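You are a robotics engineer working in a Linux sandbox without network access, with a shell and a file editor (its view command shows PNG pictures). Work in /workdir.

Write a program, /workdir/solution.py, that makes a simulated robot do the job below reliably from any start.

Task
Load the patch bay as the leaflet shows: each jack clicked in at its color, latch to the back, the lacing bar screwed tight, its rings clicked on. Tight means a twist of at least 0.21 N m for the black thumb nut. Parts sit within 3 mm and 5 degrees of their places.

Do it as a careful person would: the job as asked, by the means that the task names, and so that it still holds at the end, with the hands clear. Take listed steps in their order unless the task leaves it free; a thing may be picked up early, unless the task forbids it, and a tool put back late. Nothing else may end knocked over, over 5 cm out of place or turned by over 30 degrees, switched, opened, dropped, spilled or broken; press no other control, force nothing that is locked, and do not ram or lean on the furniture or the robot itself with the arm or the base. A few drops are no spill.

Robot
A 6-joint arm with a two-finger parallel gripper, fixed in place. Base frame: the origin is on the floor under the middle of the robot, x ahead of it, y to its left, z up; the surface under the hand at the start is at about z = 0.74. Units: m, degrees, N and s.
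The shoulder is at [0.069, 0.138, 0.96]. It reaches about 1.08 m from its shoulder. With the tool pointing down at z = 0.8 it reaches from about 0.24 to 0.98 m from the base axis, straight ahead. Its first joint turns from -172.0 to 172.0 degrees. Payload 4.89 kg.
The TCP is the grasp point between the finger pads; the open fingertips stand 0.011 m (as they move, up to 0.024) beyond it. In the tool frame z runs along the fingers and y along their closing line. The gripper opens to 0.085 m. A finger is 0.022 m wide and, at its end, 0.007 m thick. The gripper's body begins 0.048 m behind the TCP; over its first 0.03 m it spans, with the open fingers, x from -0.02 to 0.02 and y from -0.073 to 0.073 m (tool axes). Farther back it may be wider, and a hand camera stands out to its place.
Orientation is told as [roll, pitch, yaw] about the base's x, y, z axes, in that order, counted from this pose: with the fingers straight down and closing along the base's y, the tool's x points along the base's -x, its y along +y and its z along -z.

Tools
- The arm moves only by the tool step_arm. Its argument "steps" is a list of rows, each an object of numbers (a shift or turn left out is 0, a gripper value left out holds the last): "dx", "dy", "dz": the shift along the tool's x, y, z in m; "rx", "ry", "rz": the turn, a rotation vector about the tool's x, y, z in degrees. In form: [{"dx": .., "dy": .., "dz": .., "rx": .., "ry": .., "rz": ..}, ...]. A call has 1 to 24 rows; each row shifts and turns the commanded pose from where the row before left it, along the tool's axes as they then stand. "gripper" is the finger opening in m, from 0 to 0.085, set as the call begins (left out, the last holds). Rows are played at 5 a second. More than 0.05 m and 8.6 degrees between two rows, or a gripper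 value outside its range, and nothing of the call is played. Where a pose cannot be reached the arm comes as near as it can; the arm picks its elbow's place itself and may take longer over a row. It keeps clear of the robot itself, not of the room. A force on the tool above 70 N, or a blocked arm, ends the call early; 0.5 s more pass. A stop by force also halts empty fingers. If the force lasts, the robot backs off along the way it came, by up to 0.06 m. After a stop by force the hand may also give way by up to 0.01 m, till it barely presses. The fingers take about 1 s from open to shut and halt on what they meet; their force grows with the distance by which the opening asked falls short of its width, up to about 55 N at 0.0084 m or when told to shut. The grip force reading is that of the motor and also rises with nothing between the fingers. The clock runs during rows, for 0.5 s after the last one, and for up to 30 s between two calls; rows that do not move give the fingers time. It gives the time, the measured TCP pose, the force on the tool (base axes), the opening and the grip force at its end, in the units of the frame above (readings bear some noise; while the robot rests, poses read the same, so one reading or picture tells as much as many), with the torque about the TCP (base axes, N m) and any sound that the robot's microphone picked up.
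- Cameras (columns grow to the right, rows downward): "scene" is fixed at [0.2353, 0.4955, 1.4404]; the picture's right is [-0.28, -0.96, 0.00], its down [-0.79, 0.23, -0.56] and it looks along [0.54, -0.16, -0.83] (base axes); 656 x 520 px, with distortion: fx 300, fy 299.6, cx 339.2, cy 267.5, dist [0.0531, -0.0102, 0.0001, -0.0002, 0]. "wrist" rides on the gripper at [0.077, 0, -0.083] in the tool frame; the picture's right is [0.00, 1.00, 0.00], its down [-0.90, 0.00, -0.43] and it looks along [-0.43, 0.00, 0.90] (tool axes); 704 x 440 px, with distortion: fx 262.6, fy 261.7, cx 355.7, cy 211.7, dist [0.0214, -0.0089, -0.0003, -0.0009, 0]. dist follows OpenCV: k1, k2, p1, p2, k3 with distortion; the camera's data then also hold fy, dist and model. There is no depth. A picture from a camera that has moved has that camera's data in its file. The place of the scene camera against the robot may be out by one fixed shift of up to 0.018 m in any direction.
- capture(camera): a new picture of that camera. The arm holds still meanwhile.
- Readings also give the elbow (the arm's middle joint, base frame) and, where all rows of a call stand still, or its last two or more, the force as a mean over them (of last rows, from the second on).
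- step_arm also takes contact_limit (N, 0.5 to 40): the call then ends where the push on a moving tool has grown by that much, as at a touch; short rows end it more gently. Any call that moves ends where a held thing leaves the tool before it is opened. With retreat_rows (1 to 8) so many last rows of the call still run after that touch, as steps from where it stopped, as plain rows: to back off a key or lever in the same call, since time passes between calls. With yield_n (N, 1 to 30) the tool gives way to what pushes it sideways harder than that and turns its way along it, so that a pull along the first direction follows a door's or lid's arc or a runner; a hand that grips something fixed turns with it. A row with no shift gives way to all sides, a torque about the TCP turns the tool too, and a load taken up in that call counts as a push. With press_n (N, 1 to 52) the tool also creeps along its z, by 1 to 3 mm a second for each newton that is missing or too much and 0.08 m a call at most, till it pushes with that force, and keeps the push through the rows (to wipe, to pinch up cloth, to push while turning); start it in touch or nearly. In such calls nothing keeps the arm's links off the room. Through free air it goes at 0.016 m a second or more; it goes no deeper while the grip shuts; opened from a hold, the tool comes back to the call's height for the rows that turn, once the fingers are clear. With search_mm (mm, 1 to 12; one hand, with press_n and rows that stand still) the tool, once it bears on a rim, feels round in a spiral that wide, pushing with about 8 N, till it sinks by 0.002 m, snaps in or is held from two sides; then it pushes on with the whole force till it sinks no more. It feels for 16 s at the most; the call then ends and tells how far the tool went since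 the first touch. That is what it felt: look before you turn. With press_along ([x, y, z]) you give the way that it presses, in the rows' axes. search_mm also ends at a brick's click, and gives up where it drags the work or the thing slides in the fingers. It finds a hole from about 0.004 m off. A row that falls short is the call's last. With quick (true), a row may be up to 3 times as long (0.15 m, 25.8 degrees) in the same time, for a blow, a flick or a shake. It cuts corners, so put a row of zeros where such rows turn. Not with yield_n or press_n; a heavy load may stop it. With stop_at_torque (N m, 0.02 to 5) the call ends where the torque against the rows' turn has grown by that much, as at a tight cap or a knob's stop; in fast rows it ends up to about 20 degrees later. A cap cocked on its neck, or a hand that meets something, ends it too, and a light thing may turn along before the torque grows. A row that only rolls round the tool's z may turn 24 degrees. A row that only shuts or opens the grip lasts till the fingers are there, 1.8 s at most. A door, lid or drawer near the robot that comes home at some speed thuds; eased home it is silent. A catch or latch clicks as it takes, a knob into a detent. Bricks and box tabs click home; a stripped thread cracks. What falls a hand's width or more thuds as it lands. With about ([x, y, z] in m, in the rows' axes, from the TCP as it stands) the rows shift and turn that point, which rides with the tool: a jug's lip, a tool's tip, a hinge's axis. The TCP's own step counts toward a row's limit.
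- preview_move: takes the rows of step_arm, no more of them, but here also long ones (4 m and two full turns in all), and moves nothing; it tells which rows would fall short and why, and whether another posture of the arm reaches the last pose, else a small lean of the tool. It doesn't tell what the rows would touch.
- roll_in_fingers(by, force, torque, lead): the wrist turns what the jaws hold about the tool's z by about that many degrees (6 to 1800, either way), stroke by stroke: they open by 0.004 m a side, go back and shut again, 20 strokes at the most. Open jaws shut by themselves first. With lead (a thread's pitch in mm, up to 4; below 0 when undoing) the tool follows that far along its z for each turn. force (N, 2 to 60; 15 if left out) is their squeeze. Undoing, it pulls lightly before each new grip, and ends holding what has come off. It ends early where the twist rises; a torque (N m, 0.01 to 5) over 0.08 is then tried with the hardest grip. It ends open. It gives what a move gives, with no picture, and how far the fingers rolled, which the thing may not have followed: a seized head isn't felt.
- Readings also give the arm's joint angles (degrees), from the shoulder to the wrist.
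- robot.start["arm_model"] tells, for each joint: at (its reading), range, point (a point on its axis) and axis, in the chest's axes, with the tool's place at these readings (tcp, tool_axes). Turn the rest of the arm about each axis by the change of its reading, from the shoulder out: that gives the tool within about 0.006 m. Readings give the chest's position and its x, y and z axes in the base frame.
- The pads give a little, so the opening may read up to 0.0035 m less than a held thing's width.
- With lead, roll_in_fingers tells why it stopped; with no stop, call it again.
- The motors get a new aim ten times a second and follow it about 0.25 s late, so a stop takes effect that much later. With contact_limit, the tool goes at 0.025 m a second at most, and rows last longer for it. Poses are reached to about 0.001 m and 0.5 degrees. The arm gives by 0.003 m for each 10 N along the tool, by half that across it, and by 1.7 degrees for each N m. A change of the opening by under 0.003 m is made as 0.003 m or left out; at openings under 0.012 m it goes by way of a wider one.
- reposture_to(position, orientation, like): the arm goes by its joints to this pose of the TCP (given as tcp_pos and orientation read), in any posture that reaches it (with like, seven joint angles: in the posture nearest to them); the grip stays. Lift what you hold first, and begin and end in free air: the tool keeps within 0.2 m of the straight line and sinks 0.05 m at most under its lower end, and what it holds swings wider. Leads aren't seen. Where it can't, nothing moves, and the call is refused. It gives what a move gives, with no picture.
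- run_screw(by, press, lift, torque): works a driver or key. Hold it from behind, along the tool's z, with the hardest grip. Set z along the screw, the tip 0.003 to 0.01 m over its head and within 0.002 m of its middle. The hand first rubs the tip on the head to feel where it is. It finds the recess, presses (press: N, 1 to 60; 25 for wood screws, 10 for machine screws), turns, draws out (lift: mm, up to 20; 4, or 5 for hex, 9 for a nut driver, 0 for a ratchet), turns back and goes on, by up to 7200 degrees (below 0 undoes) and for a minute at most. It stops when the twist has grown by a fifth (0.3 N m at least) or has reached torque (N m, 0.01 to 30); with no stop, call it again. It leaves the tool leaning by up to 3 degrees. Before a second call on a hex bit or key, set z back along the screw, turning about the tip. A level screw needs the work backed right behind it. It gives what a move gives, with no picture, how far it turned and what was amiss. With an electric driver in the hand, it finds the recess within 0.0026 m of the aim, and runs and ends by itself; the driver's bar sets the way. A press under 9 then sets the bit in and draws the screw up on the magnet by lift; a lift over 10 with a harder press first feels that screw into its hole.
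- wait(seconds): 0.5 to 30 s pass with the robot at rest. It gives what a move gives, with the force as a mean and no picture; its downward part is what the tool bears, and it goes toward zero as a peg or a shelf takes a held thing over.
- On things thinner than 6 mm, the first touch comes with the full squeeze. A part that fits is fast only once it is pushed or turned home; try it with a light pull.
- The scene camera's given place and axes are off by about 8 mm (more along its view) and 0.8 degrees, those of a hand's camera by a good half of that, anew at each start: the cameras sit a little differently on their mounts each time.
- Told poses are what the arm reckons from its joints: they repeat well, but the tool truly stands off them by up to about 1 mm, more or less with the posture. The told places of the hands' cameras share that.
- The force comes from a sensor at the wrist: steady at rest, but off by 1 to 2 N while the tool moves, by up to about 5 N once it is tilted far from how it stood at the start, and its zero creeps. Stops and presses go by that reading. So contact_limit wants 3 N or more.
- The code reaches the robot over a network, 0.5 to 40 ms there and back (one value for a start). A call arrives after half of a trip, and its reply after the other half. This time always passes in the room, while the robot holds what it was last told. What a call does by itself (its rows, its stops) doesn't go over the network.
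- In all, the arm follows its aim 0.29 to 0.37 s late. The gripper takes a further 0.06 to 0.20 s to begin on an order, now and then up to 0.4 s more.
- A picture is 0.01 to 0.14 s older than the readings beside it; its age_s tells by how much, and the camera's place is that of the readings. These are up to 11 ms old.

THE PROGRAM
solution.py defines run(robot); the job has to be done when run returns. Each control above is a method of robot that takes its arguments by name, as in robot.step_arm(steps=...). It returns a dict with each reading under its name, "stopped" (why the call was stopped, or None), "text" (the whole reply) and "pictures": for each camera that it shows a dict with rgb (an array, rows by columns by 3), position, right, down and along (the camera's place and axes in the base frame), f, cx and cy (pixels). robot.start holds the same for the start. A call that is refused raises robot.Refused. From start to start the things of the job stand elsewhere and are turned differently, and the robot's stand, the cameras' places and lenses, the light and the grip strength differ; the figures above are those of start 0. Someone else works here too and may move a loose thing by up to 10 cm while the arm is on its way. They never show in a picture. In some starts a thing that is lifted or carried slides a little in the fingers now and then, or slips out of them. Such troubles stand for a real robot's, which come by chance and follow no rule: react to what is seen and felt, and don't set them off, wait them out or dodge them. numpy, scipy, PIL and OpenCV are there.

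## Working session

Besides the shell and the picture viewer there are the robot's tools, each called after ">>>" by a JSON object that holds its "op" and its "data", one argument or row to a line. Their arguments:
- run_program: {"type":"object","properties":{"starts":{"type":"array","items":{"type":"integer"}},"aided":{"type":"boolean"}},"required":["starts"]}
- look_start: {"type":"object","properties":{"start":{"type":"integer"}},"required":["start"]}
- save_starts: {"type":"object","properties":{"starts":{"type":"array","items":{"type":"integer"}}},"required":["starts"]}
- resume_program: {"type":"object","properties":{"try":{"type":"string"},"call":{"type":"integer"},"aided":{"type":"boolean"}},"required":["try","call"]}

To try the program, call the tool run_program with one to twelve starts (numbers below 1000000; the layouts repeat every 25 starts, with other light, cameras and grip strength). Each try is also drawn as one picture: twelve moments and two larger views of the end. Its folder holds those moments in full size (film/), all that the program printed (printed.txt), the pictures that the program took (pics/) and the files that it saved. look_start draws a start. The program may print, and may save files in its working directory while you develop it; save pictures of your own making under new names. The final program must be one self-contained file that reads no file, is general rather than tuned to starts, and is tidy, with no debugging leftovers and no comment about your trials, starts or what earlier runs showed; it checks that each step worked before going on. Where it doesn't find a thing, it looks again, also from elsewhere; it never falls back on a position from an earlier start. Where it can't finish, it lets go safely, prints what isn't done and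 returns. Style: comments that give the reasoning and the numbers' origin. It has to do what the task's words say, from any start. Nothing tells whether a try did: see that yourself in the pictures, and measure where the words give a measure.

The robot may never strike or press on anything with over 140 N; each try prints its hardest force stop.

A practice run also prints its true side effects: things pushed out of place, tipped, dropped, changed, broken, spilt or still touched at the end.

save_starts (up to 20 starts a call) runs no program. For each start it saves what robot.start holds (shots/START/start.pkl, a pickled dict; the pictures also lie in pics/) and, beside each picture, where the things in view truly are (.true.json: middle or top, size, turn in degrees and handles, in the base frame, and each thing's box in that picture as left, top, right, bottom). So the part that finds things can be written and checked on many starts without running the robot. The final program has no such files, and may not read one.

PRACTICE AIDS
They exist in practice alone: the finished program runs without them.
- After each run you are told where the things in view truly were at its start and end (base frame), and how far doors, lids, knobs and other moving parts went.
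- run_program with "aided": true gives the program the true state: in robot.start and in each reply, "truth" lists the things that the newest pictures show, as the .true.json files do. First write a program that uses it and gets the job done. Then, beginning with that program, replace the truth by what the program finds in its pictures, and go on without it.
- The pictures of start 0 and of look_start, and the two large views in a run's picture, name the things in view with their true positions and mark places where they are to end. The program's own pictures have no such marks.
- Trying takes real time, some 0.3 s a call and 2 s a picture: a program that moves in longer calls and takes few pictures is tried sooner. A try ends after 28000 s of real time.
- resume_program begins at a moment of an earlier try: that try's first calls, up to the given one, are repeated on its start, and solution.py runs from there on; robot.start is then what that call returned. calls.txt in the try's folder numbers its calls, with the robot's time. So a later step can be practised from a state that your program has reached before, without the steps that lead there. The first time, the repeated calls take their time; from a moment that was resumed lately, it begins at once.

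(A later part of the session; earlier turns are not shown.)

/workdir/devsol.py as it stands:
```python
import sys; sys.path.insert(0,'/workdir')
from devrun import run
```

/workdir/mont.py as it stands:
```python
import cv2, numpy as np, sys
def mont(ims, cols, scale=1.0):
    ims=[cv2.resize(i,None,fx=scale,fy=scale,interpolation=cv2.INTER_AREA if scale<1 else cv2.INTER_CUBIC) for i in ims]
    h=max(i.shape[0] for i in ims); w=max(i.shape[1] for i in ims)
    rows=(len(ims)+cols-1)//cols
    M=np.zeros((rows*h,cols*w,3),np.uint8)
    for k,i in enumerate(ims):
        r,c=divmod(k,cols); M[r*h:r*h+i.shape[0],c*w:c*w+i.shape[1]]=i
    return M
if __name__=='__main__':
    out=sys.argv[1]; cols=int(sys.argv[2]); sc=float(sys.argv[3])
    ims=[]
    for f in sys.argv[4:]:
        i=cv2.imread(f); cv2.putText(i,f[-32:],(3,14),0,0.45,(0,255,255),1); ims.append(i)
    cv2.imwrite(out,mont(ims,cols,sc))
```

>>> {"op": "run_program", "data": {
  "starts": [53,54,55,56,58,61,62]
}}

```text
start 53: the program ran to its end; ended at 1426 s after 630 calls; force stops 0; side effects: none; picture: runs/041_start53/film.png
truly, at the start (base frame, m): lacing bar middle [0.749, 0.344, 0.748], turned 89.0 degrees; bar spacer middle [0.723, 0.745, 0.761], turned -166.0 degrees; bar spacer middle [0.471, 0.019, 0.761], turned 103.0 degrees; blue network jack middle [0.547, 0.239, 0.748], turned 57.0 degrees; blue network jack middle [0.495, 0.589, 0.748], turned 156.0 degrees; yellow network jack middle [0.482, 0.436, 0.748], turned -74.0 degrees; blue network jack middle [0.532, 0.294, 0.748], turned 78.0 degrees; cream coax coupler middle [0.455, 0.18, 0.748], turned -145.0 degrees; red network jack middle [0.442, 0.092, 0.748], turned 83.0 degrees; green network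 jack middle [0.566, 0.128, 0.748], turned 146.0 degrees; blue network jack middle [0.437, 0.546, 0.748], turned -97.0 degrees; yellow network jack middle [0.548, 0.414, 0.748], turned -120.0 degrees; cream coax coupler middle [0.418, 0.294, 0.748], turned 38.0 degrees; red network jack middle [0.524, -0.074, 0.748], turned 136.0 degrees; green network jack middle [0.507, 0.107, 0.748], turned 50.0 degrees; black thumb nut middle [0.474, 0.33, 0.749], turned -16.0 degrees
truly, at the end (base frame, m): lacing bar middle [0.662, 0.3, 0.822], turned 90.0 degrees; bar spacer middle [0.662, 0.131, 0.793], turned 164.0 degrees; bar spacer middle [0.662, 0.468, 0.793], turned 108.0 degrees; blue network jack middle [0.647, 0.36, 0.788], turned -90.0 degrees; blue network jack middle [0.647, 0.408, 0.788], turned -90.0 degrees; yellow network jack middle [0.647, 0.24, 0.788], turned -90.0 degrees; blue network jack middle [0.647, 0.432, 0.788], turned -90.0 degrees; cream coax coupler middle [0.647, 0.336, 0.79], turned -90.0 degrees; red network jack middle [0.647, 0.312, 0.788], turned -90.0 degrees; green network jack middle [0.647, 0.288, 0.788], turned -90.0 degrees; blue network jack middle [0.647, 0.264, 0.788], turned -90.0 degrees; yellow network jack middle [0.647, 0.384, 0.788], turned -90.0 degrees; cream coax coupler middle [0.647, 0.216, 0.79], turned -90.0 degrees; red network jack middle [0.647, 0.192, 0.788], turned -90.0 degrees; green network jack middle [0.647, 0.168, 0.788], turned -90.0 degrees; black thumb nut middle [0.662, 0.468, 0.835], turned 49.0 degrees
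yellow jack in port 3: the grip is 0.0 mm wide, not 22.7; trying again
Done: all jacks and rings clicked in, and both nuts are tight.

start 54: the program ran to its end; ended at 1409 s after 652 calls; force stops 0; side effects: none; picture: runs/041_start54/film.png
truly, at the start (base frame, m): lacing bar middle [0.794, 0.191, 0.748], turned -89.0 degrees; bar spacer middle [0.729, 0.606, 0.761], turned 16.0 degrees; bar spacer middle [0.734, -0.062, 0.761], turned -74.0 degrees; blue network jack middle [0.53, 0.08, 0.748], turned -34.0 degrees; blue network jack middle [0.677, 0.514, 0.748], turned -40.0 degrees; yellow network jack middle [0.493, 0.346, 0.748], turned -30.0 degrees; blue network jack middle [0.56, 0.385, 0.748], turned -111.0 degrees; cream coax coupler middle [0.577, 0.279, 0.748], turned 28.0 degrees; red network jack middle [0.583, 0.032, 0.748], turned -105.0 degrees; green network jack middle [0.615, 0.214, 0.748], turned 44.0 degrees; blue network jack middle [0.454, 0.543, 0.748], turned -25.0 degrees; yellow network jack middle [0.542, 0.437, 0.757], turned -107.0 degrees; cream coax coupler middle [0.702, 0.742, 0.748], turned -141.0 degrees; red network jack middle [0.541, -0.059, 0.748], turned -41.0 degrees; green network jack middle [0.525, 0.142, 0.748], turned 121.0 degrees; black thumb nut middle [0.533, 0.629, 0.749], turned 55.0 degrees
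truly, at the end (base frame, m): lacing bar middle [0.713, 0.25, 0.822], turned -90.0 degrees; bar spacer middle [0.713, 0.082, 0.793], turned 17.0 degrees; bar spacer middle [0.712, 0.417, 0.793], turned -73.0 degrees; blue network jack middle [0.697, 0.214, 0.788], turned -90.0 degrees; blue network jack middle [0.697, 0.358, 0.788], turned -90.0 degrees; yellow network jack middle [0.697, 0.334, 0.788], turned -91.0 degrees; blue network jack middle [0.697, 0.382, 0.788], turned -90.0 degrees; cream coax coupler middle [0.697, 0.286, 0.79], turned -90.0 degrees; red network jack middle [0.697, 0.262, 0.788], turned -89.0 degrees; green network jack middle [0.697, 0.238, 0.788], turned -90.0 degrees; blue network jack middle [0.697, 0.31, 0.788], turned -90.0 degrees; yellow network jack middle [0.697, 0.19, 0.788], turned -90.0 degrees; cream coax coupler middle [0.697, 0.166, 0.79], turned -90.0 degrees; red network jack middle [0.697, 0.142, 0.788], turned -91.0 degrees; green network jack middle [0.697, 0.118, 0.788], turned -90.0 degrees; black thumb nut middle [0.712, 0.418, 0.835], turned -146.0 degrees
blue jack in port 8: the move ended early (stopped in row 5: the held thing left the tool; the commanded pose is now the measured one); trying again
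yellow jack in port 3: the move ended early (stopped in row 3: the held thing left the tool; the commanded pose is now the measured one); trying again
nut 1 of 2: the move ended early (stopped in row 14: the held thing left the tool; the commanded pose is now the measured one); trying again
Done: all jacks and rings clicked in, and both nuts are tight.

start 55: the program ran to its end; ended at 1379 s after 604 calls; force stops 0; side effects: none; picture: runs/041_start55/film.png
truly, at the start (base frame, m): lacing bar middle [0.402, 0.713, 0.748], turned -44.0 degrees; bar spacer middle [0.275, 0.505, 0.761], turned 159.0 degrees; bar spacer middle [0.587, 0.478, 0.761], turned -42.0 degrees; blue network jack middle [0.33, 0.479, 0.748], turned -55.0 degrees; blue network jack middle [0.17, 0.684, 0.748], turned 51.0 degrees; yellow network jack middle [0.107, 0.626, 0.748], turned -16.0 degrees; blue network jack middle [0.231, 0.606, 0.748], turned -134.0 degrees; cream coax coupler middle [0.157, 0.53, 0.748], turned -128.0 degrees; red network jack middle [0.531, 0.398, 0.748], turned 139.0 degrees; green network jack middle [0.381, 0.498, 0.748], turned -23.0 degrees; blue network jack middle [0.051, 0.663, 0.748], turned 15.0 degrees; yellow network jack middle [0.126, 0.711, 0.748], turned 21.0 degrees; cream coax coupler middle [0.273, 0.579, 0.748], turned -93.0 degrees; red network jack middle [0.434, 0.358, 0.748], turned -75.0 degrees; green network jack middle [0.257, 0.439, 0.748], turned -30.0 degrees; black thumb nut middle [-0.025, 0.746, 0.749], turned 153.0 degrees
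truly, at the end (base frame, m): lacing bar middle [0.362, 0.645, 0.822], turned -45.0 degrees; blue network jack middle [0.377, 0.609, 0.788], turned -45.0 degrees; blue network jack middle [0.275, 0.71, 0.788], turned -45.0 degrees; yellow network jack middle [0.292, 0.693, 0.788], turned -45.0 degrees; blue network jack middle [0.258, 0.727, 0.788], turned -45.0 degrees; cream coax coupler middle [0.411, 0.575, 0.79], turned -45.0 degrees; red network jack middle [0.343, 0.643, 0.788], turned -44.0 degrees; green network jack middle [0.36, 0.626, 0.788], turned -44.0 degrees; blue network jack middle [0.309, 0.676, 0.788], turned -45.0 degrees; yellow network jack middle [0.394, 0.592, 0.788], turned -45.0 degrees; cream coax coupler middle [0.326, 0.66, 0.79], turned -45.0 degrees; red network jack middle [0.428, 0.558, 0.788], turned -45.0 degrees; green network jack middle [0.445, 0.541, 0.788], turned -45.0 degrees; black thumb nut middle [0.481, 0.526, 0.835], turned -74.0 degrees; black thumb nut middle [0.243, 0.764, 0.835], turned 127.0 degrees; cable ring middle [0.362, 0.645, 0.84], turned 134.0 degrees
green jack in port 7: the grip is 0.0 mm wide, not 22.7; trying again
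Done: all jacks and rings clicked in, and both nuts are tight.

start 56: the program ran to its end; ended at 1344 s after 612 calls; force stops 0; side effects: none; picture: runs/041_start56/film.png
truly, at the start (base frame, m): lacing bar middle [0.367, 0.795, 0.748], turned -58.0 degrees; bar spacer middle [0.172, 0.919, 0.761], turned -33.0 degrees; bar spacer middle [0.548, 0.315, 0.761], turned -24.0 degrees; blue network jack middle [0.093, 0.567, 0.748], turned -23.0 degrees; blue network jack middle [0.04, 0.852, 0.748], turned -98.0 degrees; yellow network jack middle [0.12, 0.703, 0.748], turned 132.0 degrees; blue network jack middle [0.055, 0.723, 0.748], turned -156.0 degrees; cream coax coupler middle [0.182, 0.537, 0.748], turned -39.0 degrees; red network jack middle [0.191, 0.474, 0.748], turned -124.0 degrees; green network jack middle [0.23, 0.604, 0.748], turned -101.0 degrees; blue network jack middle [0.004, 0.671, 0.757], turned -28.0 degrees; yellow network jack middle [0.1, 0.773, 0.757], turned -62.0 degrees; cream coax coupler middle [-0.008, 0.946, 0.748], turned -98.0 degrees; red network jack middle [0.338, 0.338, 0.748], turned 108.0 degrees; green network jack middle [0.458, 0.487, 0.748], turned 143.0 degrees; black thumb nut middle [-0.163, 0.901, 0.749], turned -66.0 degrees
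truly, at the end (base frame, m): lacing bar middle [0.291, 0.716, 0.822], turned -45.0 degrees; bar spacer middle [0.41, 0.598, 0.793], turned -19.0 degrees; bar spacer middle [0.173, 0.835, 0.793], turned -9.0 degrees; blue network jack middle [0.306, 0.679, 0.788], turned -45.0 degrees; blue network jack middle [0.204, 0.781, 0.788], turned -45.0 degrees; yellow network jack middle [0.221, 0.764, 0.788], turned -45.0 degrees; blue network jack middle [0.187, 0.798, 0.788], turned -45.0 degrees; cream coax coupler middle [0.255, 0.73, 0.79], turned -45.0 degrees; red network jack middle [0.272, 0.713, 0.788], turned -45.0 degrees; green network jack middle [0.289, 0.696, 0.788], turned -45.0 degrees; blue network jack middle [0.238, 0.747, 0.788], turned -45.0 degrees; yellow network jack middle [0.323, 0.662, 0.788], turned -45.0 degrees; cream coax coupler middle [0.34, 0.645, 0.79], turned -45.0 degrees; red network jack middle [0.357, 0.628, 0.788], turned -45.0 degrees; green network jack middle [0.374, 0.612, 0.788], turned -45.0 degrees; black thumb nut middle [0.41, 0.597, 0.835], turned 144.0 degrees
Done: all jacks and rings clicked in, and both nuts are tight.

start 58: the program ran to its end; ended at 1483 s after 625 calls; force stops 0; side effects: none; picture: runs/041_start58/film.png
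truly, at the start (base frame, m): lacing bar middle [0.875, 0.319, 0.748], turned -88.0 degrees; bar spacer middle [0.9, 0.63, 0.761], turned -165.0 degrees; bar spacer middle [0.641, 0.366, 0.761], turned 76.0 degrees; blue network jack middle [0.598, 0.376, 0.748], turned -71.0 degrees; blue network jack middle [0.535, 0.572, 0.748], turned -31.0 degrees; yellow network jack middle [0.536, 0.47, 0.748], turned 15.0 degrees; blue network jack middle [0.65, 0.432, 0.748], turned 155.0 degrees; cream coax coupler middle [0.509, 0.346, 0.748], turned -14.0 degrees; red network jack middle [0.527, 0.234, 0.748], turned -163.0 degrees; green network jack middle [0.595, 0.292, 0.748], turned 128.0 degrees; blue network jack middle [0.549, 0.766, 0.748], turned 13.0 degrees; yellow network jack middle [0.634, 0.51, 0.748], turned -92.0 degrees; cream coax coupler middle [0.595, 0.187, 0.748], turned -12.0 degrees; red network jack middle [0.652, 0.077, 0.748], turned 36.0 degrees; green network jack middle [0.661, 0.299, 0.748], turned -114.0 degrees; black thumb nut middle [0.857, 0.645, 0.749], turned -92.0 degrees
truly, at the end (base frame, m): lacing bar middle [0.763, 0.35, 0.822], turned -90.0 degrees; bar spacer middle [0.762, 0.182, 0.793], turned -168.0 degrees; bar spacer middle [0.762, 0.518, 0.793], turned 97.0 degrees; blue network jack middle [0.747, 0.458, 0.788], turned -90.0 degrees; blue network jack middle [0.747, 0.41, 0.788], turned -90.0 degrees; yellow network jack middle [0.747, 0.29, 0.788], turned -90.0 degrees; blue network jack middle [0.747, 0.482, 0.788], turned -89.0 degrees; cream coax coupler middle [0.747, 0.266, 0.79], turned -90.0 degrees; red network jack middle [0.747, 0.242, 0.788], turned -90.0 degrees; green network jack middle [0.747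, 0.218, 0.788], turned -90.0 degrees; blue network jack middle [0.747, 0.314, 0.788], turned -89.0 degrees; yellow network jack middle [0.747, 0.434, 0.788], turned -90.0 degrees; cream coax coupler middle [0.747, 0.386, 0.79], turned -90.0 degrees; red network jack middle [0.747, 0.362, 0.788], turned -90.0 degrees; green network jack middle [0.747, 0.338, 0.788], turned -90.0 degrees; black thumb nut middle [0.762, 0.182, 0.835], turned 29.0 degrees
blue jack in port 8: the move ended early (stopped in row 12: the held thing left the tool; the commanded pose is now the measured one); trying again
Done: all jacks and rings clicked in, and both nuts are tight.

start 61: the program ran to its end; ended at 1545 s after 679 calls; force stops 0; side effects: none; picture: runs/041_start61/film.png
truly, at the start (base frame, m): lacing bar middle [0.855, 0.442, 0.748], turned -83.0 degrees; bar spacer middle [0.675, 0.594, 0.761], turned -93.0 degrees; bar spacer middle [0.801, 0.057, 0.761], turned -122.0 degrees; blue network jack middle [0.647, 0.249, 0.748], turned 141.0 degrees; blue network jack middle [0.526, 0.605, 0.748], turned 96.0 degrees; yellow network jack middle [0.572, 0.525, 0.748], turned 121.0 degrees; blue network jack middle [0.545, 0.437, 0.748], turned -95.0 degrees; cream coax coupler middle [0.638, 0.018, 0.748], turned 28.0 degrees; red network jack middle [0.547, 0.229, 0.748], turned 0.0 degrees; green network jack middle [0.542, 0.279, 0.748], turned 92.0 degrees; blue network jack middle [0.642, 0.653, 0.748], turned 108.0 degrees; yellow network jack middle [0.648, 0.479, 0.748], turned 176.0 degrees; cream coax coupler middle [0.637, 0.306, 0.748], turned 110.0 degrees; red network jack middle [0.67, 0.081, 0.748], turned -121.0 degrees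; green network jack middle [0.659, 0.189, 0.748], turned 68.0 degrees; black thumb nut middle [0.603, 0.779, 0.749], turned -115.0 degrees
truly, at the end (base frame, m): lacing bar middle [0.762, 0.35, 0.822], turned -90.0 degrees; bar spacer middle [0.762, 0.182, 0.793], turned -94.0 degrees; bar spacer middle [0.763, 0.518, 0.793], turned -122.0 degrees; blue network jack middle [0.747, 0.482, 0.788], turned -90.0 degrees; blue network jack middle [0.747, 0.314, 0.788], turned -90.0 degrees; yellow network jack middle [0.747, 0.29, 0.788], turned -90.0 degrees; blue network jack middle [0.747, 0.41, 0.788], turned -90.0 degrees; cream coax coupler middle [0.747, 0.266, 0.79], turned -90.0 degrees; red network jack middle [0.747, 0.242, 0.788], turned -90.0 degrees; green network jack middle [0.747, 0.218, 0.788], turned -90.0 degrees; blue network jack middle [0.747, 0.458, 0.788], turned -90.0 degrees; yellow network jack middle [0.747, 0.434, 0.788], turned -90.0 degrees; cream coax coupler middle [0.747, 0.386, 0.79], turned -90.0 degrees; red network jack middle [0.747, 0.362, 0.788], turned -90.0 degrees; green network jack middle [0.747, 0.338, 0.788], turned -90.0 degrees; black thumb nut middle [0.762, 0.182, 0.835], turned 105.0 degrees
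green jack in port 7: the part did not click in; trying again
green jack in port 12: the part did not click in; trying again
Done: all jacks and rings clicked in, and both nuts are tight.

start 62: the program ran to its end; ended at 1330 s after 589 calls; force stops 0; side effects: none; picture: runs/041_start62/film.png
truly, at the start (base frame, m): lacing bar middle [0.404, 0.77, 0.748], turned 148.0 degrees; bar spacer middle [0.014, 0.728, 0.761], turned 134.0 degrees; bar spacer middle [0.648, 0.375, 0.761], turned -139.0 degrees; blue network jack middle [0.198, 0.595, 0.748], turned 97.0 degrees; blue network jack middle [0.095, 0.764, 0.748], turned 132.0 degrees; yellow network jack middle [0.107, 0.589, 0.748], turned 73.0 degrees; blue network jack middle [0.145, 0.682, 0.748], turned 126.0 degrees; cream coax coupler middle [0.442, 0.462, 0.748], turned -139.0 degrees; red network jack middle [0.387, 0.41, 0.748], turned -78.0 degrees; green network jack middle [0.295, 0.576, 0.748], turned 114.0 degrees; blue network jack middle [-0.034, 0.716, 0.748], turned 102.0 degrees; yellow network jack middle [-0.012, 0.779, 0.748], turned -101.0 degrees; cream coax coupler middle [0.054, 0.857, 0.748], turned -60.0 degrees; red network jack middle [0.488, 0.386, 0.748], turned 167.0 degrees; green network jack middle [0.272, 0.511, 0.748], turned -177.0 degrees; black thumb nut middle [0.222, 0.648, 0.749], turned 51.0 degrees
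truly, at the end (base frame, m): lacing bar middle [0.292, 0.716, 0.822], turned 135.0 degrees; blue network jack middle [0.238, 0.747, 0.788], turned -46.0 degrees; blue network jack middle [0.187, 0.798, 0.788], turned -45.0 degrees; yellow network jack middle [0.221, 0.764, 0.788], turned -45.0 degrees; blue network jack middle [0.204, 0.781, 0.788], turned -45.0 degrees; cream coax coupler middle [0.255, 0.73, 0.79], turned -45.0 degrees; red network jack middle [0.272, 0.713, 0.788], turned -45.0 degrees; green network jack middle [0.289, 0.696, 0.788], turned -45.0 degrees; blue network jack middle [0.306, 0.679, 0.788], turned -45.0 degrees; yellow network jack middle [0.323, 0.662, 0.788], turned -45.0 degrees; cream coax coupler middle [0.34, 0.645, 0.79], turned -45.0 degrees; red network jack middle [0.357, 0.628, 0.788], turned -45.0 degrees; green network jack middle [0.374, 0.611, 0.788], turned -45.0 degrees; black thumb nut middle [0.173, 0.834, 0.835], turned -175.0 degrees; black thumb nut middle [0.41, 0.597, 0.835], turned 162.0 degrees; cable ring middle [0.292, 0.716, 0.84], turned 135.0 degrees
Done: all jacks and rings clicked in, and both nuts are tight.
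```

```bash
cd /workdir; ls runs/041_start61 runs/041_start61/film; ls runs/041_start61/pics | wc -l; python -c "
import cv2; print(cv2.imread('runs/041_start61/film.png').shape)"; head -5 runs/041_start61/calls.txt | cut -c1-250
```

```text
runs/041_start61:
calls.txt
film
film.png
pics
printed.txt
solution.py

runs/041_start61/film:
00_0s.png
01_36s.png
02_117s.png
03_167s.png
04_238s.png
05_382s.png
06_532s.png
07_817s.png
08_955s.png
09_1122s.png
10_1389s.png
11_1545s.png
164
(1000, 1280, 3)
1 1.9 s step_arm
2 1.9 s capture
3 5.2 s step_arm
4 5.2 s capture
5 7.8 s step_arm
```

View /workdir/runs/041_start61/film.png

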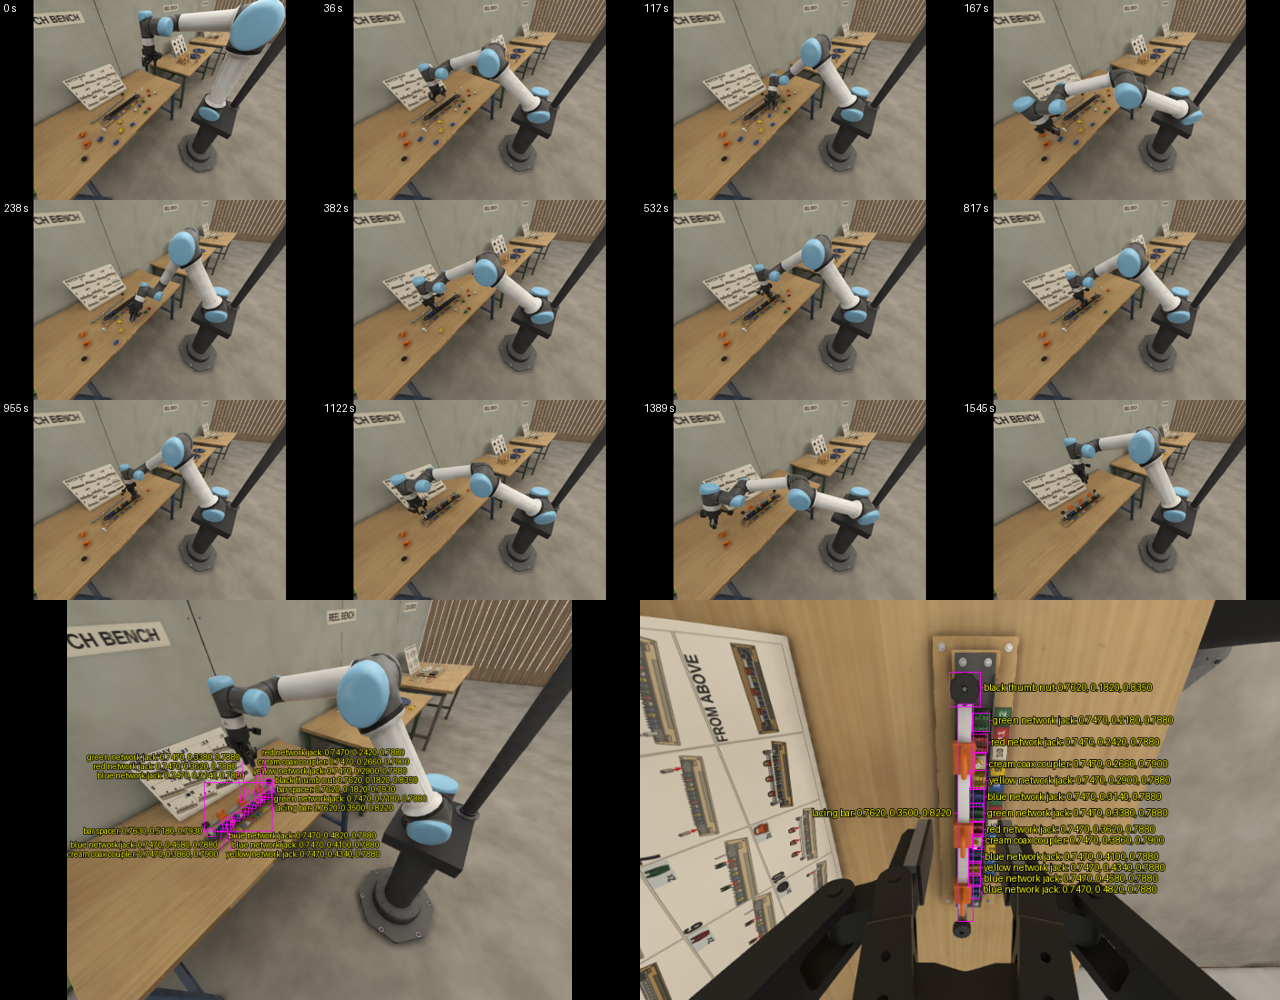

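```bash
cd /workdir; python - <<'E'
import cv2,numpy as np,glob
from mont import mont
r='runs/041_start61/'
f=cv2.imread(r+'film.png')
a=cv2.resize(f[830:980,890:1040],None,fx=4,fy=4,interpolation=cv2.INTER_CUBIC)
ims=[a]
for n in ('10_1389s','11_1545s'):
    i=cv2.imread(r+'film/'+n+'.png'); print(i.shape); ims.append(cv2.resize(i[150:450,30:330],None,fx=2,fy=2,interpolation=cv2.INTER_CUBIC))
cv2.imwrite('v/a.png',mont(ims,3,1))
E
grep -n -E 'roll_in|^(5[0-9]0|6[0-9]0) ' runs/041_start61/calls.txt | cut -d: -f2 | tr '\n' ';'; ls runs/041_start61/pics | tail -30 | tr '\n' ' '
```

```text
(400, 640, 3)
(400, 640, 3)
500 1117.5 s step_arm;510 1141.9 s step_arm;520 1164.4 s step_arm;522 1179.5 s roll_in_fingers;530 1196.4 s step_arm;540 1215.2 s step_arm;550 1239.3 s step_arm;560 1263.5 s step_arm;570 1287.1 s step_arm;580 1312.6 s step_arm;584 1330.2 s roll_in_fingers;590 1339.6 s step_arm;600 1360.8 s step_arm;610 1389.1 s step_arm;620 1407.9 s step_arm;630 1429.1 s step_arm;640 1456.2 s step_arm;650 1480.2 s step_arm;660 1502.3 s step_arm;670 1519.4 s step_arm;478_wrist.json 478_wrist.png 489_wrist.json 489_wrist.png 501_wrist.json 501_wrist.png 514_wrist.json 514_wrist.png 526_wrist.json 526_wrist.png 580_wrist.json 580_wrist.png 590_wrist.json 590_wrist.png 645_wrist.json 645_wrist.png 655_wrist.json 655_wrist.png 669_wrist.json 669_wrist.png 680_wrist.json 680_wrist.png 690_wrist.json 690_wrist.png 704_wrist.json 704_wrist.png 715_wrist.json 715_wrist.png 725_wrist.json 725_wrist.png 
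```

View /workdir/v/a.png

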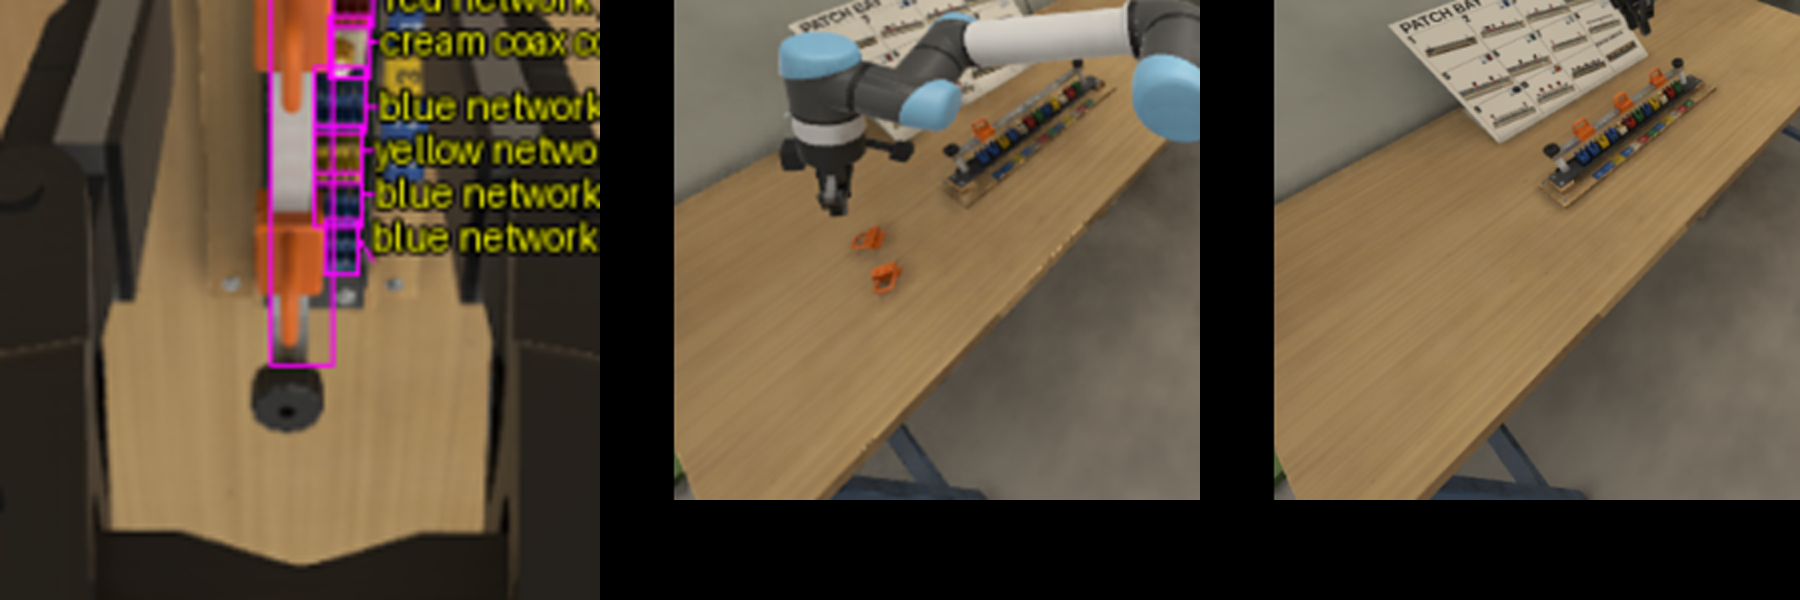

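```bash
cd /workdir; awk '$4=="capture"{printf "%s:%s ",$1,int($2)}' runs/041_start61/calls.txt | cut -c1-2000; echo; ls runs/041_start61/pics/*.png | xargs -n1 basename | cut -c1-3 | tr '\n' ' '
```

```text
2:1 4:5 6:7 8:10 10:13 12:15 14:18 16:21 18:24 20:27 22:30 24:36 26:38 28:40 30:42 32:46 34:48 36:51 38:55 40:57 42:60 45:93 55:114 64:134 69:141 79:167 88:189 93:197 102:223 112:245 117:252 126:273 135:291 140:299 150:319 160:340 169:359 174:366 183:389 193:411 198:418 208:446 217:465 222:473 231:494 241:518 246:526 261:565 270:579 279:599 284:607 292:622 302:645 307:652 316:675 325:693 330:700 356:782 362:791 367:798 376:821 386:843 391:850 417:929 423:938 428:945 438:970 450:996 462:1030 474:1053 525:1185 535:1202 588:1335 598:1356 611:1389 622:1412 632:1433 645:1465 656:1491 666:1512 

000 000 002 005 007 010 012 015 017 020 022 025 027 030 032 034 037 039 042 044 047 049 051 055 068 080 086 099 110 116 127 138 144 154 164 169 180 192 202 207 217 228 233 244 254 259 269 280 285 302 311 321 326 334 345 350 360 370 375 403 409 414 424 434 439 467 473 478 489 501 514 526 580 590 645 655 669 680 690 704 715 725 
```

```bash
cd /workdir; python - <<'E'
import cv2
from mont import mont
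ims=[]
for n in (360,370,375,403,409,414,424,434,439,467,473,478):
    i=cv2.imread(f'runs/041_start61/pics/{n}_wrist.png'); i=cv2.resize(i[130:380,230:480],None,fx=1.2,fy=1.2,interpolation=cv2.INTER_CUBIC); cv2.putText(i,str(n),(3,14),0,0.5,(0,255,255),1); ims.append(i)
cv2.imwrite('v/a.png',mont(ims,6,1))
E
```

```text
(no output)
```

View /workdir/v/a.png

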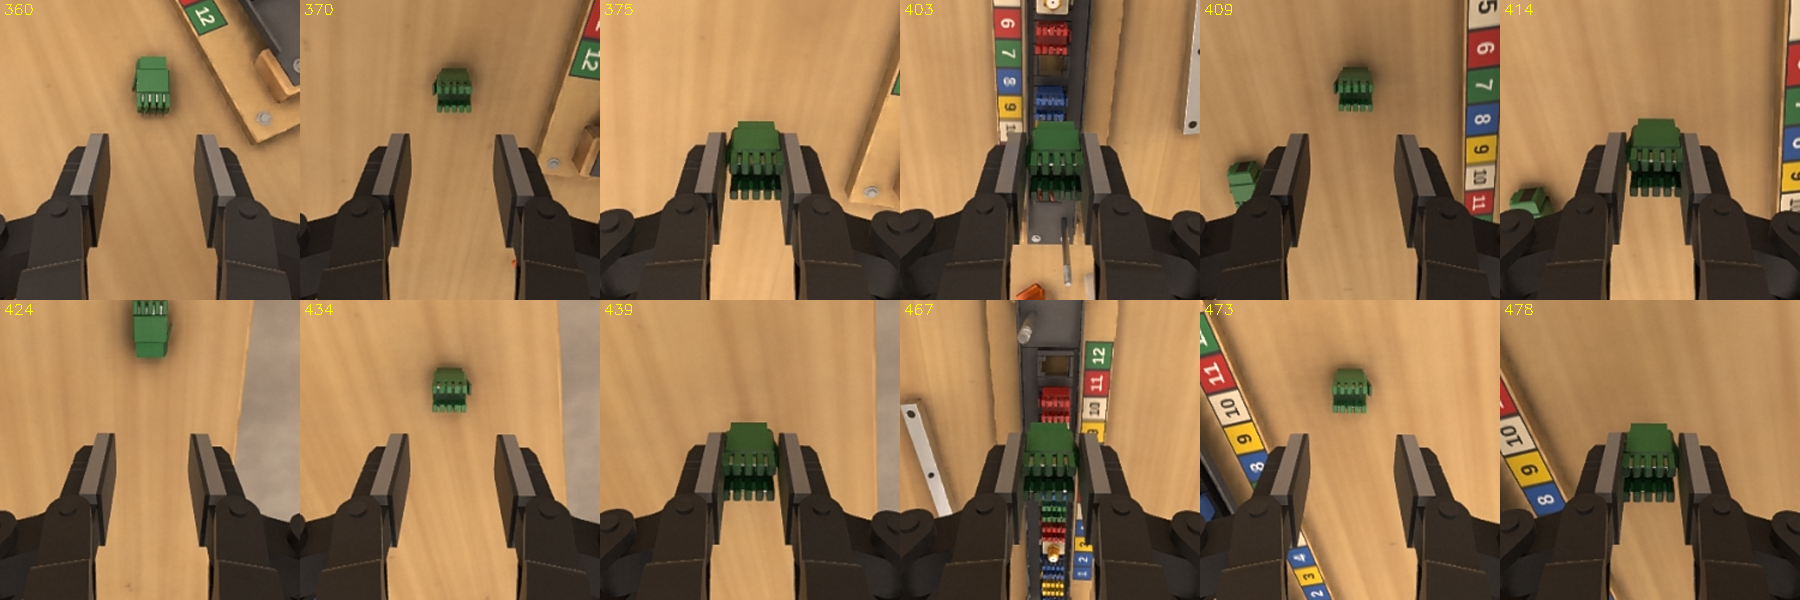

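```bash
cd /workdir; cp solution.py final_041.py; cp devsol.py solution.py; echo '{}' > cfg.json; cat cfg.json
```

```text
{}
```

>>> {"op": "run_program", "data": {
  "starts": [61,57,59,60,63,64,66]
}}

```text
start 61: the program ran to its end; ended at 1440 s after 659 calls; force stops 0; side effects: none; picture: runs/042_start61/film.png
truly, at the start (base frame, m): lacing bar middle [0.855, 0.442, 0.748], turned -83.0 degrees; bar spacer middle [0.675, 0.594, 0.761], turned -93.0 degrees; bar spacer middle [0.801, 0.057, 0.761], turned -122.0 degrees; blue network jack middle [0.647, 0.249, 0.748], turned 141.0 degrees; blue network jack middle [0.526, 0.605, 0.748], turned 96.0 degrees; yellow network jack middle [0.572, 0.525, 0.748], turned 121.0 degrees; blue network jack middle [0.545, 0.437, 0.748], turned -95.0 degrees; cream coax coupler middle [0.638, 0.018, 0.748], turned 28.0 degrees; red network jack middle [0.547, 0.229, 0.748], turned 0.0 degrees; green network jack middle [0.542, 0.279, 0.748], turned 92.0 degrees; blue network jack middle [0.642, 0.653, 0.748], turned 108.0 degrees; yellow network jack middle [0.648, 0.479, 0.748], turned 176.0 degrees; cream coax coupler middle [0.637, 0.306, 0.748], turned 110.0 degrees; red network jack middle [0.67, 0.081, 0.748], turned -121.0 degrees; green network jack middle [0.659, 0.189, 0.748], turned 68.0 degrees; black thumb nut middle [0.603, 0.779, 0.749], turned -115.0 degrees
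truly, at the end (base frame, m): lacing bar middle [0.762, 0.35, 0.822], turned -90.0 degrees; bar spacer middle [0.762, 0.182, 0.793], turned -94.0 degrees; bar spacer middle [0.762, 0.518, 0.793], turned -122.0 degrees; blue network jack middle [0.747, 0.482, 0.788], turned -89.0 degrees; blue network jack middle [0.747, 0.314, 0.788], turned -90.0 degrees; yellow network jack middle [0.747, 0.29, 0.788], turned -90.0 degrees; blue network jack middle [0.747, 0.41, 0.788], turned -90.0 degrees; cream coax coupler middle [0.747, 0.266, 0.79], turned -90.0 degrees; red network jack middle [0.747, 0.242, 0.788], turned -90.0 degrees; green network jack middle [0.747, 0.218, 0.788], turned -91.0 degrees; blue network jack middle [0.747, 0.458, 0.788], turned -90.0 degrees; yellow network jack middle [0.747, 0.434, 0.788], turned -90.0 degrees; cream coax coupler middle [0.747, 0.386, 0.79], turned -90.0 degrees; red network jack middle [0.747, 0.362, 0.788], turned -90.0 degrees; green network jack middle [0.747, 0.338, 0.788], turned -90.0 degrees; black thumb nut middle [0.762, 0.182, 0.835], turned 93.0 degrees
[50] blue jack in port 1: the grip is 0.0 mm wide, not 22.7; trying again
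[264] cream jack in port 10: the move ended early (stopped in row 17: the held thing left the to
[563] ring 1 of 3: the move ended early (stopped in row 13: the held thing left the tool; the co
done 659 1396 332 MB

start 57: the program ran to its end; ended at 1371 s after 625 calls; force stops 0; side effects: none; picture: runs/042_start57/film.png
truly, at the start (base frame, m): lacing bar middle [0.403, 0.786, 0.748], turned 137.0 degrees; bar spacer middle [0.074, 0.752, 0.761], turned 85.0 degrees; bar spacer middle [0.648, 0.428, 0.761], turned 38.0 degrees; blue network jack middle [0.192, 0.568, 0.748], turned 143.0 degrees; blue network jack middle [0.092, 0.808, 0.748], turned -20.0 degrees; yellow network jack middle [0.042, 0.64, 0.748], turned 2.0 degrees; blue network jack middle [0.233, 0.616, 0.748], turned -118.0 degrees; cream coax coupler middle [0.424, 0.388, 0.748], turned 138.0 degrees; red network jack middle [0.251, 0.418, 0.748], turned -66.0 degrees; green network jack middle [0.295, 0.534, 0.748], turned 13.0 degrees; blue network jack middle [-0.003, 0.881, 0.748], turned 110.0 degrees; yellow network jack middle [0.157, 0.628, 0.748], turned -62.0 degrees; cream coax coupler middle [0.113, 0.911, 0.748], turned -17.0 degrees; red network jack middle [0.391, 0.287, 0.748], turned 102.0 degrees; green network jack middle [0.229, 0.508, 0.748], turned -80.0 degrees; black thumb nut middle [0.246, 0.96, 0.749], turned -178.0 degrees
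truly, at the end (base frame, m): lacing bar middle [0.327, 0.681, 0.822], turned 135.0 degrees; blue network jack middle [0.273, 0.712, 0.788], turned -45.0 degrees; blue network jack middle [0.239, 0.746, 0.788], turned -45.0 degrees; yellow network jack middle [0.358, 0.627, 0.788], turned -45.0 degrees; blue network jack middle [0.223, 0.763, 0.788], turned -44.0 degrees; cream coax coupler middle [0.29, 0.695, 0.79], turned -45.0 degrees; red network jack middle [0.307, 0.678, 0.788], turned -45.0 degrees; green network jack middle [0.324, 0.661, 0.788], turned -45.0 degrees; blue network jack middle [0.341, 0.644, 0.788], turned -45.0 degrees; yellow network jack middle [0.256, 0.729, 0.788], turned -45.0 degrees; cream coax coupler middle [0.375, 0.61, 0.79], turned -45.0 degrees; red network jack middle [0.392, 0.593, 0.788], turned -45.0 degrees; green network jack middle [0.409, 0.576, 0.788], turned -45.0 degrees; black thumb nut middle [0.208, 0.799, 0.835], turned -179.0 degrees; black thumb nut middle [0.445, 0.561, 0.835], turned -61.0 degrees; cable ring middle [0.398, 0.61, 0.84], turned 135.0 degrees
[360] green jack in port 12: the move ended early (stopped in row 9: the held thing left the too
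done 625 1326 331 MB

start 59: the program ran to its end; ended at 1310 s after 597 calls; force stops 0; side effects: none; picture: runs/042_start59/film.png
truly, at the start (base frame, m): lacing bar middle [0.364, 0.702, 0.748], turned -39.0 degrees; bar spacer middle [0.01, 0.855, 0.761], turned -29.0 degrees; bar spacer middle [0.393, 0.377, 0.761], turned -71.0 degrees; blue network jack middle [0.289, 0.413, 0.748], turned 137.0 degrees; blue network jack middle [0.112, 0.676, 0.748], turned 121.0 degrees; yellow network jack middle [-0.014, 0.613, 0.748], turned 109.0 degrees; blue network jack middle [0.166, 0.524, 0.748], turned -104.0 degrees; cream coax coupler middle [0.537, 0.348, 0.748], turned 34.0 degrees; red network jack middle [0.141, 0.459, 0.748], turned -147.0 degrees; green network jack middle [0.246, 0.556, 0.748], turned -29.0 degrees; blue network jack middle [0.022, 0.668, 0.748], turned 152.0 degrees; yellow network jack middle [0.053, 0.618, 0.757], turned -48.0 degrees; cream coax coupler middle [0.08, 0.566, 0.748], turned -69.0 degrees; red network jack middle [0.37, 0.312, 0.748], turned 34.0 degrees; green network jack middle [0.289, 0.492, 0.748], turned -10.0 degrees; black thumb nut middle [-0.042, 0.807, 0.749], turned -145.0 degrees
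truly, at the end (base frame, m): lacing bar middle [0.291, 0.645, 0.822], turned -45.0 degrees; bar spacer middle [0.411, 0.525, 0.793], turned -13.0 degrees; bar spacer middle [0.172, 0.763, 0.793], turned -53.0 degrees; blue network jack middle [0.306, 0.609, 0.788], turned -45.0 degrees; blue network jack middle [0.204, 0.71, 0.788], turned -45.0 degrees; yellow network jack middle [0.323, 0.592, 0.788], turned -45.0 degrees; blue network jack middle [0.187, 0.727, 0.788], turned -45.0 degrees; cream coax coupler middle [0.34, 0.575, 0.79], turned -45.0 degrees; red network jack middle [0.272, 0.643, 0.788], turned -45.0 degrees; green network jack middle [0.374, 0.541, 0.788], turned -45.0 degrees; blue network jack middle [0.238, 0.676, 0.788], turned -45.0 degrees; yellow network jack middle [0.221, 0.693, 0.788], turned -44.0 degrees; cream coax coupler middle [0.255, 0.66, 0.79], turned -45.0 degrees; red network jack middle [0.357, 0.558, 0.788], turned -45.0 degrees; green network jack middle [0.289, 0.626, 0.788], turned -45.0 degrees; black thumb nut middle [0.41, 0.526, 0.835], turned 4.0 degrees
done 597 1270 325 MB

start 60: the program ran to its end; ended at 1373 s after 604 calls; force stops 0; side effects: none; picture: runs/042_start60/film.png
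truly, at the start (base frame, m): lacing bar middle [0.891, 0.299, 0.748], turned -96.0 degrees; bar spacer middle [0.699, 0.362, 0.761], turned -79.0 degrees; bar spacer middle [0.567, 0.009, 0.761], turned 24.0 degrees; blue network jack middle [0.584, 0.171, 0.748], turned -10.0 degrees; blue network jack middle [0.676, 0.627, 0.748], turned 159.0 degrees; yellow network jack middle [0.583, 0.497, 0.757], turned -119.0 degrees; blue network jack middle [0.699, 0.452, 0.748], turned 74.0 degrees; cream coax coupler middle [0.949, 0.203, 0.748], turned -97.0 degrees; red network jack middle [0.605, 0.063, 0.748], turned 120.0 degrees; green network jack middle [0.68, 0.303, 0.748], turned -41.0 degrees; blue network jack middle [0.59, 0.631, 0.748], turned -160.0 degrees; yellow network jack middle [0.666, 0.533, 0.748], turned 76.0 degrees; cream coax coupler middle [0.899, 0.554, 0.748], turned -7.0 degrees; red network jack middle [0.655, 0.028, 0.748], turned -66.0 degrees; green network jack middle [0.601, 0.235, 0.748], turned 152.0 degrees; black thumb nut middle [0.629, 0.435, 0.749], turned -13.0 degrees
truly, at the end (base frame, m): lacing bar middle [0.813, 0.35, 0.822], turned -90.0 degrees; bar spacer middle [0.812, 0.518, 0.793], turned -78.0 degrees; bar spacer middle [0.812, 0.182, 0.793], turned 23.0 degrees; blue network jack middle [0.797, 0.314, 0.788], turned -90.0 degrees; blue network jack middle [0.797, 0.458, 0.788], turned -90.0 degrees; yellow network jack middle [0.797, 0.29, 0.788], turned -90.0 degrees; blue network jack middle [0.797, 0.482, 0.788], turned -90.0 degrees; cream coax coupler middle [0.797, 0.386, 0.79], turned -90.0 degrees; red network jack middle [0.797, 0.362, 0.788], turned -90.0 degrees; green network jack middle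 [0.797, 0.338, 0.788], turned -90.0 degrees; blue network jack middle [0.797, 0.41, 0.788], turned -90.0 degrees; yellow network jack middle [0.797, 0.434, 0.788], turned -90.0 degrees; cream coax coupler middle [0.797, 0.266, 0.79], turned -90.0 degrees; red network jack middle [0.797, 0.242, 0.788], turned -90.0 degrees; green network jack middle [0.797, 0.218, 0.788], turned -90.0 degrees; black thumb nut middle [0.812, 0.518, 0.835], turned 69.0 degrees
done 604 1290 298 MB

start 63: the program ran to its end; ended at 1592 s after 720 calls; force stops 0; side effects: none; picture: runs/042_start63/film.png
truly, at the start (base frame, m): lacing bar middle [0.407, 0.723, 0.748], turned -39.0 degrees; bar spacer middle [0.229, 0.916, 0.761], turned 109.0 degrees; bar spacer middle [0.629, 0.435, 0.761], turned 19.0 degrees; blue network jack middle [0.226, 0.474, 0.748], turned -47.0 degrees; blue network jack middle [0.11, 0.586, 0.748], turned -159.0 degrees; yellow network jack middle [0.125, 0.67, 0.748], turned 137.0 degrees; blue network jack middle [0.293, 0.541, 0.748], turned 93.0 degrees; cream coax coupler middle [0.567, 0.424, 0.748], turned 49.0 degrees; red network jack middle [0.441, 0.385, 0.748], turned 14.0 degrees; green network jack middle [0.344, 0.496, 0.748], turned 124.0 degrees; blue network jack middle [0.026, 0.77, 0.748], turned -170.0 degrees; yellow network jack middle [0.113, 0.741, 0.748], turned 29.0 degrees; cream coax coupler middle [0.008, 0.662, 0.748], turned 28.0 degrees; red network jack middle [0.528, 0.303, 0.748], turned 8.0 degrees; green network jack middle [0.406, 0.42, 0.748], turned -126.0 degrees; black thumb nut middle [0.193, 0.643, 0.749], turned 66.0 degrees
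truly, at the end (base frame, m): lacing bar middle [0.362, 0.645, 0.822], turned -45.0 degrees; bar spacer middle [0.481, 0.527, 0.793], turned 114.0 degrees; bar spacer middle [0.243, 0.764, 0.793], turned 37.0 degrees; blue network jack middle [0.309, 0.676, 0.788], turned -46.0 degrees; blue network jack middle [0.275, 0.71, 0.788], turned -45.0 degrees; yellow network jack middle [0.292, 0.693, 0.788], turned -45.0 degrees; blue network jack middle [0.258, 0.727, 0.788], turned -45.0 degrees; cream coax coupler middle [0.326, 0.66, 0.79], turned -46.0 degrees; red network jack middle [0.343, 0.643, 0.788], turned -45.0 degrees; green network jack middle [0.36, 0.626, 0.788], turned -45.0 degrees; blue network jack middle [0.377, 0.609, 0.788], turned -45.0 degrees; yellow network jack middle [0.394, 0.592, 0.788], turned -45.0 degrees; cream coax coupler middle [0.411, 0.575, 0.79], turned -45.0 degrees; red network jack middle [0.428, 0.558, 0.788], turned -45.0 degrees; green network jack middle [0.445, 0.541, 0.788], turned -45.0 degrees; black thumb nut middle [0.243, 0.764, 0.835], turned -50.0 degrees
[134] blue jack in port 8: the move ended early (stopped in row 23: the held thing left the tool
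[229] cream jack in port 5: the move ended early (stopped in row 16: the held thing left the too
[289] red jack in port 6: the grip is 0.0 mm wide, not 32.5; trying again
[312] red jack in port 6: the move ended early (stopped in row 8: the held thing left the tool; 
[463] spacer 2 of 2: the move ended early (stopped in row 8: the held thing left the tool; the c
[489] bar 1 of 1: the move ended early (stopped in row 5: the held thing left the tool; the comm
done 720 1509 330 MB

start 64: the program ran to its end; ended at 1375 s after 597 calls; force stops 0; side effects: none; picture: runs/042_start64/film.png
truly, at the start (base frame, m): lacing bar middle [0.415, 0.783, 0.748], turned 128.0 degrees; bar spacer middle [0.27, 0.595, 0.761], turned 123.0 degrees; bar spacer middle [0.439, 0.415, 0.761], turned -21.0 degrees; blue network jack middle [0.281, 0.4, 0.748], turned -179.0 degrees; blue network jack middle [0.105, 0.751, 0.748], turned 141.0 degrees; yellow network jack middle [0.199, 0.605, 0.748], turned -69.0 degrees; blue network jack middle [0.138, 0.664, 0.757], turned -27.0 degrees; cream coax coupler middle [0.547, 0.613, 0.748], turned -100.0 degrees; red network jack middle [0.382, 0.374, 0.748], turned -50.0 degrees; green network jack middle [0.367, 0.446, 0.748], turned -169.0 degrees; blue network jack middle [0.104, 0.575, 0.748], turned 80.0 degrees; yellow network jack middle [0.205, 0.681, 0.748], turned 107.0 degrees; cream coax coupler middle [0.254, 0.497, 0.748], turned 108.0 degrees; red network jack middle [0.543, 0.33, 0.748], turned -5.0 degrees; green network jack middle [0.533, 0.447, 0.748], turned 143.0 degrees; black thumb nut middle [0.225, 0.934, 0.749], turned -120.0 degrees
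truly, at the end (base frame, m): lacing bar middle [0.362, 0.645, 0.822], turned 135.0 degrees; blue network jack middle [0.377, 0.609, 0.788], turned -45.0 degrees; blue network jack middle [0.275, 0.71, 0.788], turned -45.0 degrees; yellow network jack middle [0.292, 0.693, 0.788], turned -45.0 degrees; blue network jack middle [0.258, 0.727, 0.788], turned -45.0 degrees; cream coax coupler middle [0.326, 0.66, 0.79], turned -45.0 degrees; red network jack middle [0.343, 0.643, 0.788], turned -45.0 degrees; green network jack middle [0.36, 0.626, 0.788], turned -45.0 degrees; blue network jack middle [0.309, 0.677, 0.788], turned -44.0 degrees; yellow network jack middle [0.394, 0.592, 0.788], turned -45.0 degrees; cream coax coupler middle [0.411, 0.575, 0.79], turned -45.0 degrees; red network jack middle [0.428, 0.558, 0.788], turned -46.0 degrees; green network jack middle [0.445, 0.541, 0.788], turned -45.0 degrees; black thumb nut middle [0.481, 0.526, 0.835], turned 111.0 degrees; black thumb nut middle [0.243, 0.764, 0.835], turned 41.0 degrees; cable ring middle [0.433, 0.575, 0.84], turned 135.0 degrees
[227] cream jack in port 10: the grip is 0.0 mm wide, not 16.8; trying again
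done 597 1342 327 MB

start 66: the program ran to its end; ended at 1441 s after 626 calls; force stops 0; side effects: none; picture: runs/042_start66/film.png
truly, at the start (base frame, m): lacing bar middle [0.765, 0.341, 0.748], turned -80.0 degrees; bar spacer middle [0.511, 0.475, 0.761], turned -55.0 degrees; bar spacer middle [0.576, 0.257, 0.761], turned 175.0 degrees; blue network jack middle [0.473, 0.287, 0.748], turned 69.0 degrees; blue network jack middle [0.581, 0.682, 0.748], turned 101.0 degrees; yellow network jack middle [0.507, 0.623, 0.748], turned 85.0 degrees; blue network jack middle [0.462, 0.478, 0.748], turned 8.0 degrees; cream coax coupler middle [0.432, 0.163, 0.748], turned 49.0 degrees; red network jack middle [0.562, 0.08, 0.748], turned -63.0 degrees; green network jack middle [0.511, 0.228, 0.748], turned -5.0 degrees; blue network jack middle [0.446, 0.602, 0.748], turned -116.0 degrees; yellow network jack middle [0.582, 0.647, 0.748], turned -61.0 degrees; cream coax coupler middle [0.554, 0.34, 0.748], turned -75.0 degrees; red network jack middle [0.446, 0.085, 0.748], turned -16.0 degrees; green network jack middle [0.544, 0.142, 0.757], turned -60.0 degrees; black thumb nut middle [0.497, 0.768, 0.749], turned -23.0 degrees
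truly, at the end (base frame, m): lacing bar middle [0.663, 0.35, 0.822], turned -90.0 degrees; bar spacer middle [0.662, 0.181, 0.793], turned -57.0 degrees; bar spacer middle [0.662, 0.517, 0.793], turned 173.0 degrees; blue network jack middle [0.647, 0.482, 0.788], turned -90.0 degrees; blue network jack middle [0.647, 0.41, 0.788], turned -90.0 degrees; yellow network jack middle [0.647, 0.434, 0.788], turned -90.0 degrees; blue network jack middle [0.647, 0.458, 0.788], turned -90.0 degrees; cream coax coupler middle [0.647, 0.266, 0.79], turned -90.0 degrees; red network jack middle [0.647, 0.362, 0.788], turned -90.0 degrees; green network jack middle [0.647, 0.338, 0.788], turned -90.0 degrees; blue network jack middle [0.647, 0.314, 0.788], turned -90.0 degrees; yellow network jack middle [0.647, 0.29, 0.788], turned -90.0 degrees; cream coax coupler middle [0.647, 0.386, 0.79], turned -90.0 degrees; red network jack middle [0.647, 0.242, 0.788], turned -90.0 degrees; green network jack middle [0.647, 0.218, 0.788], turned -90.0 degrees; black thumb nut middle [0.662, 0.182, 0.835], turned 84.0 degrees
[259] cream jack in port 10: the move ended early (stopped in row 18: the held thing left the to
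done 626 1405 332 MB
```

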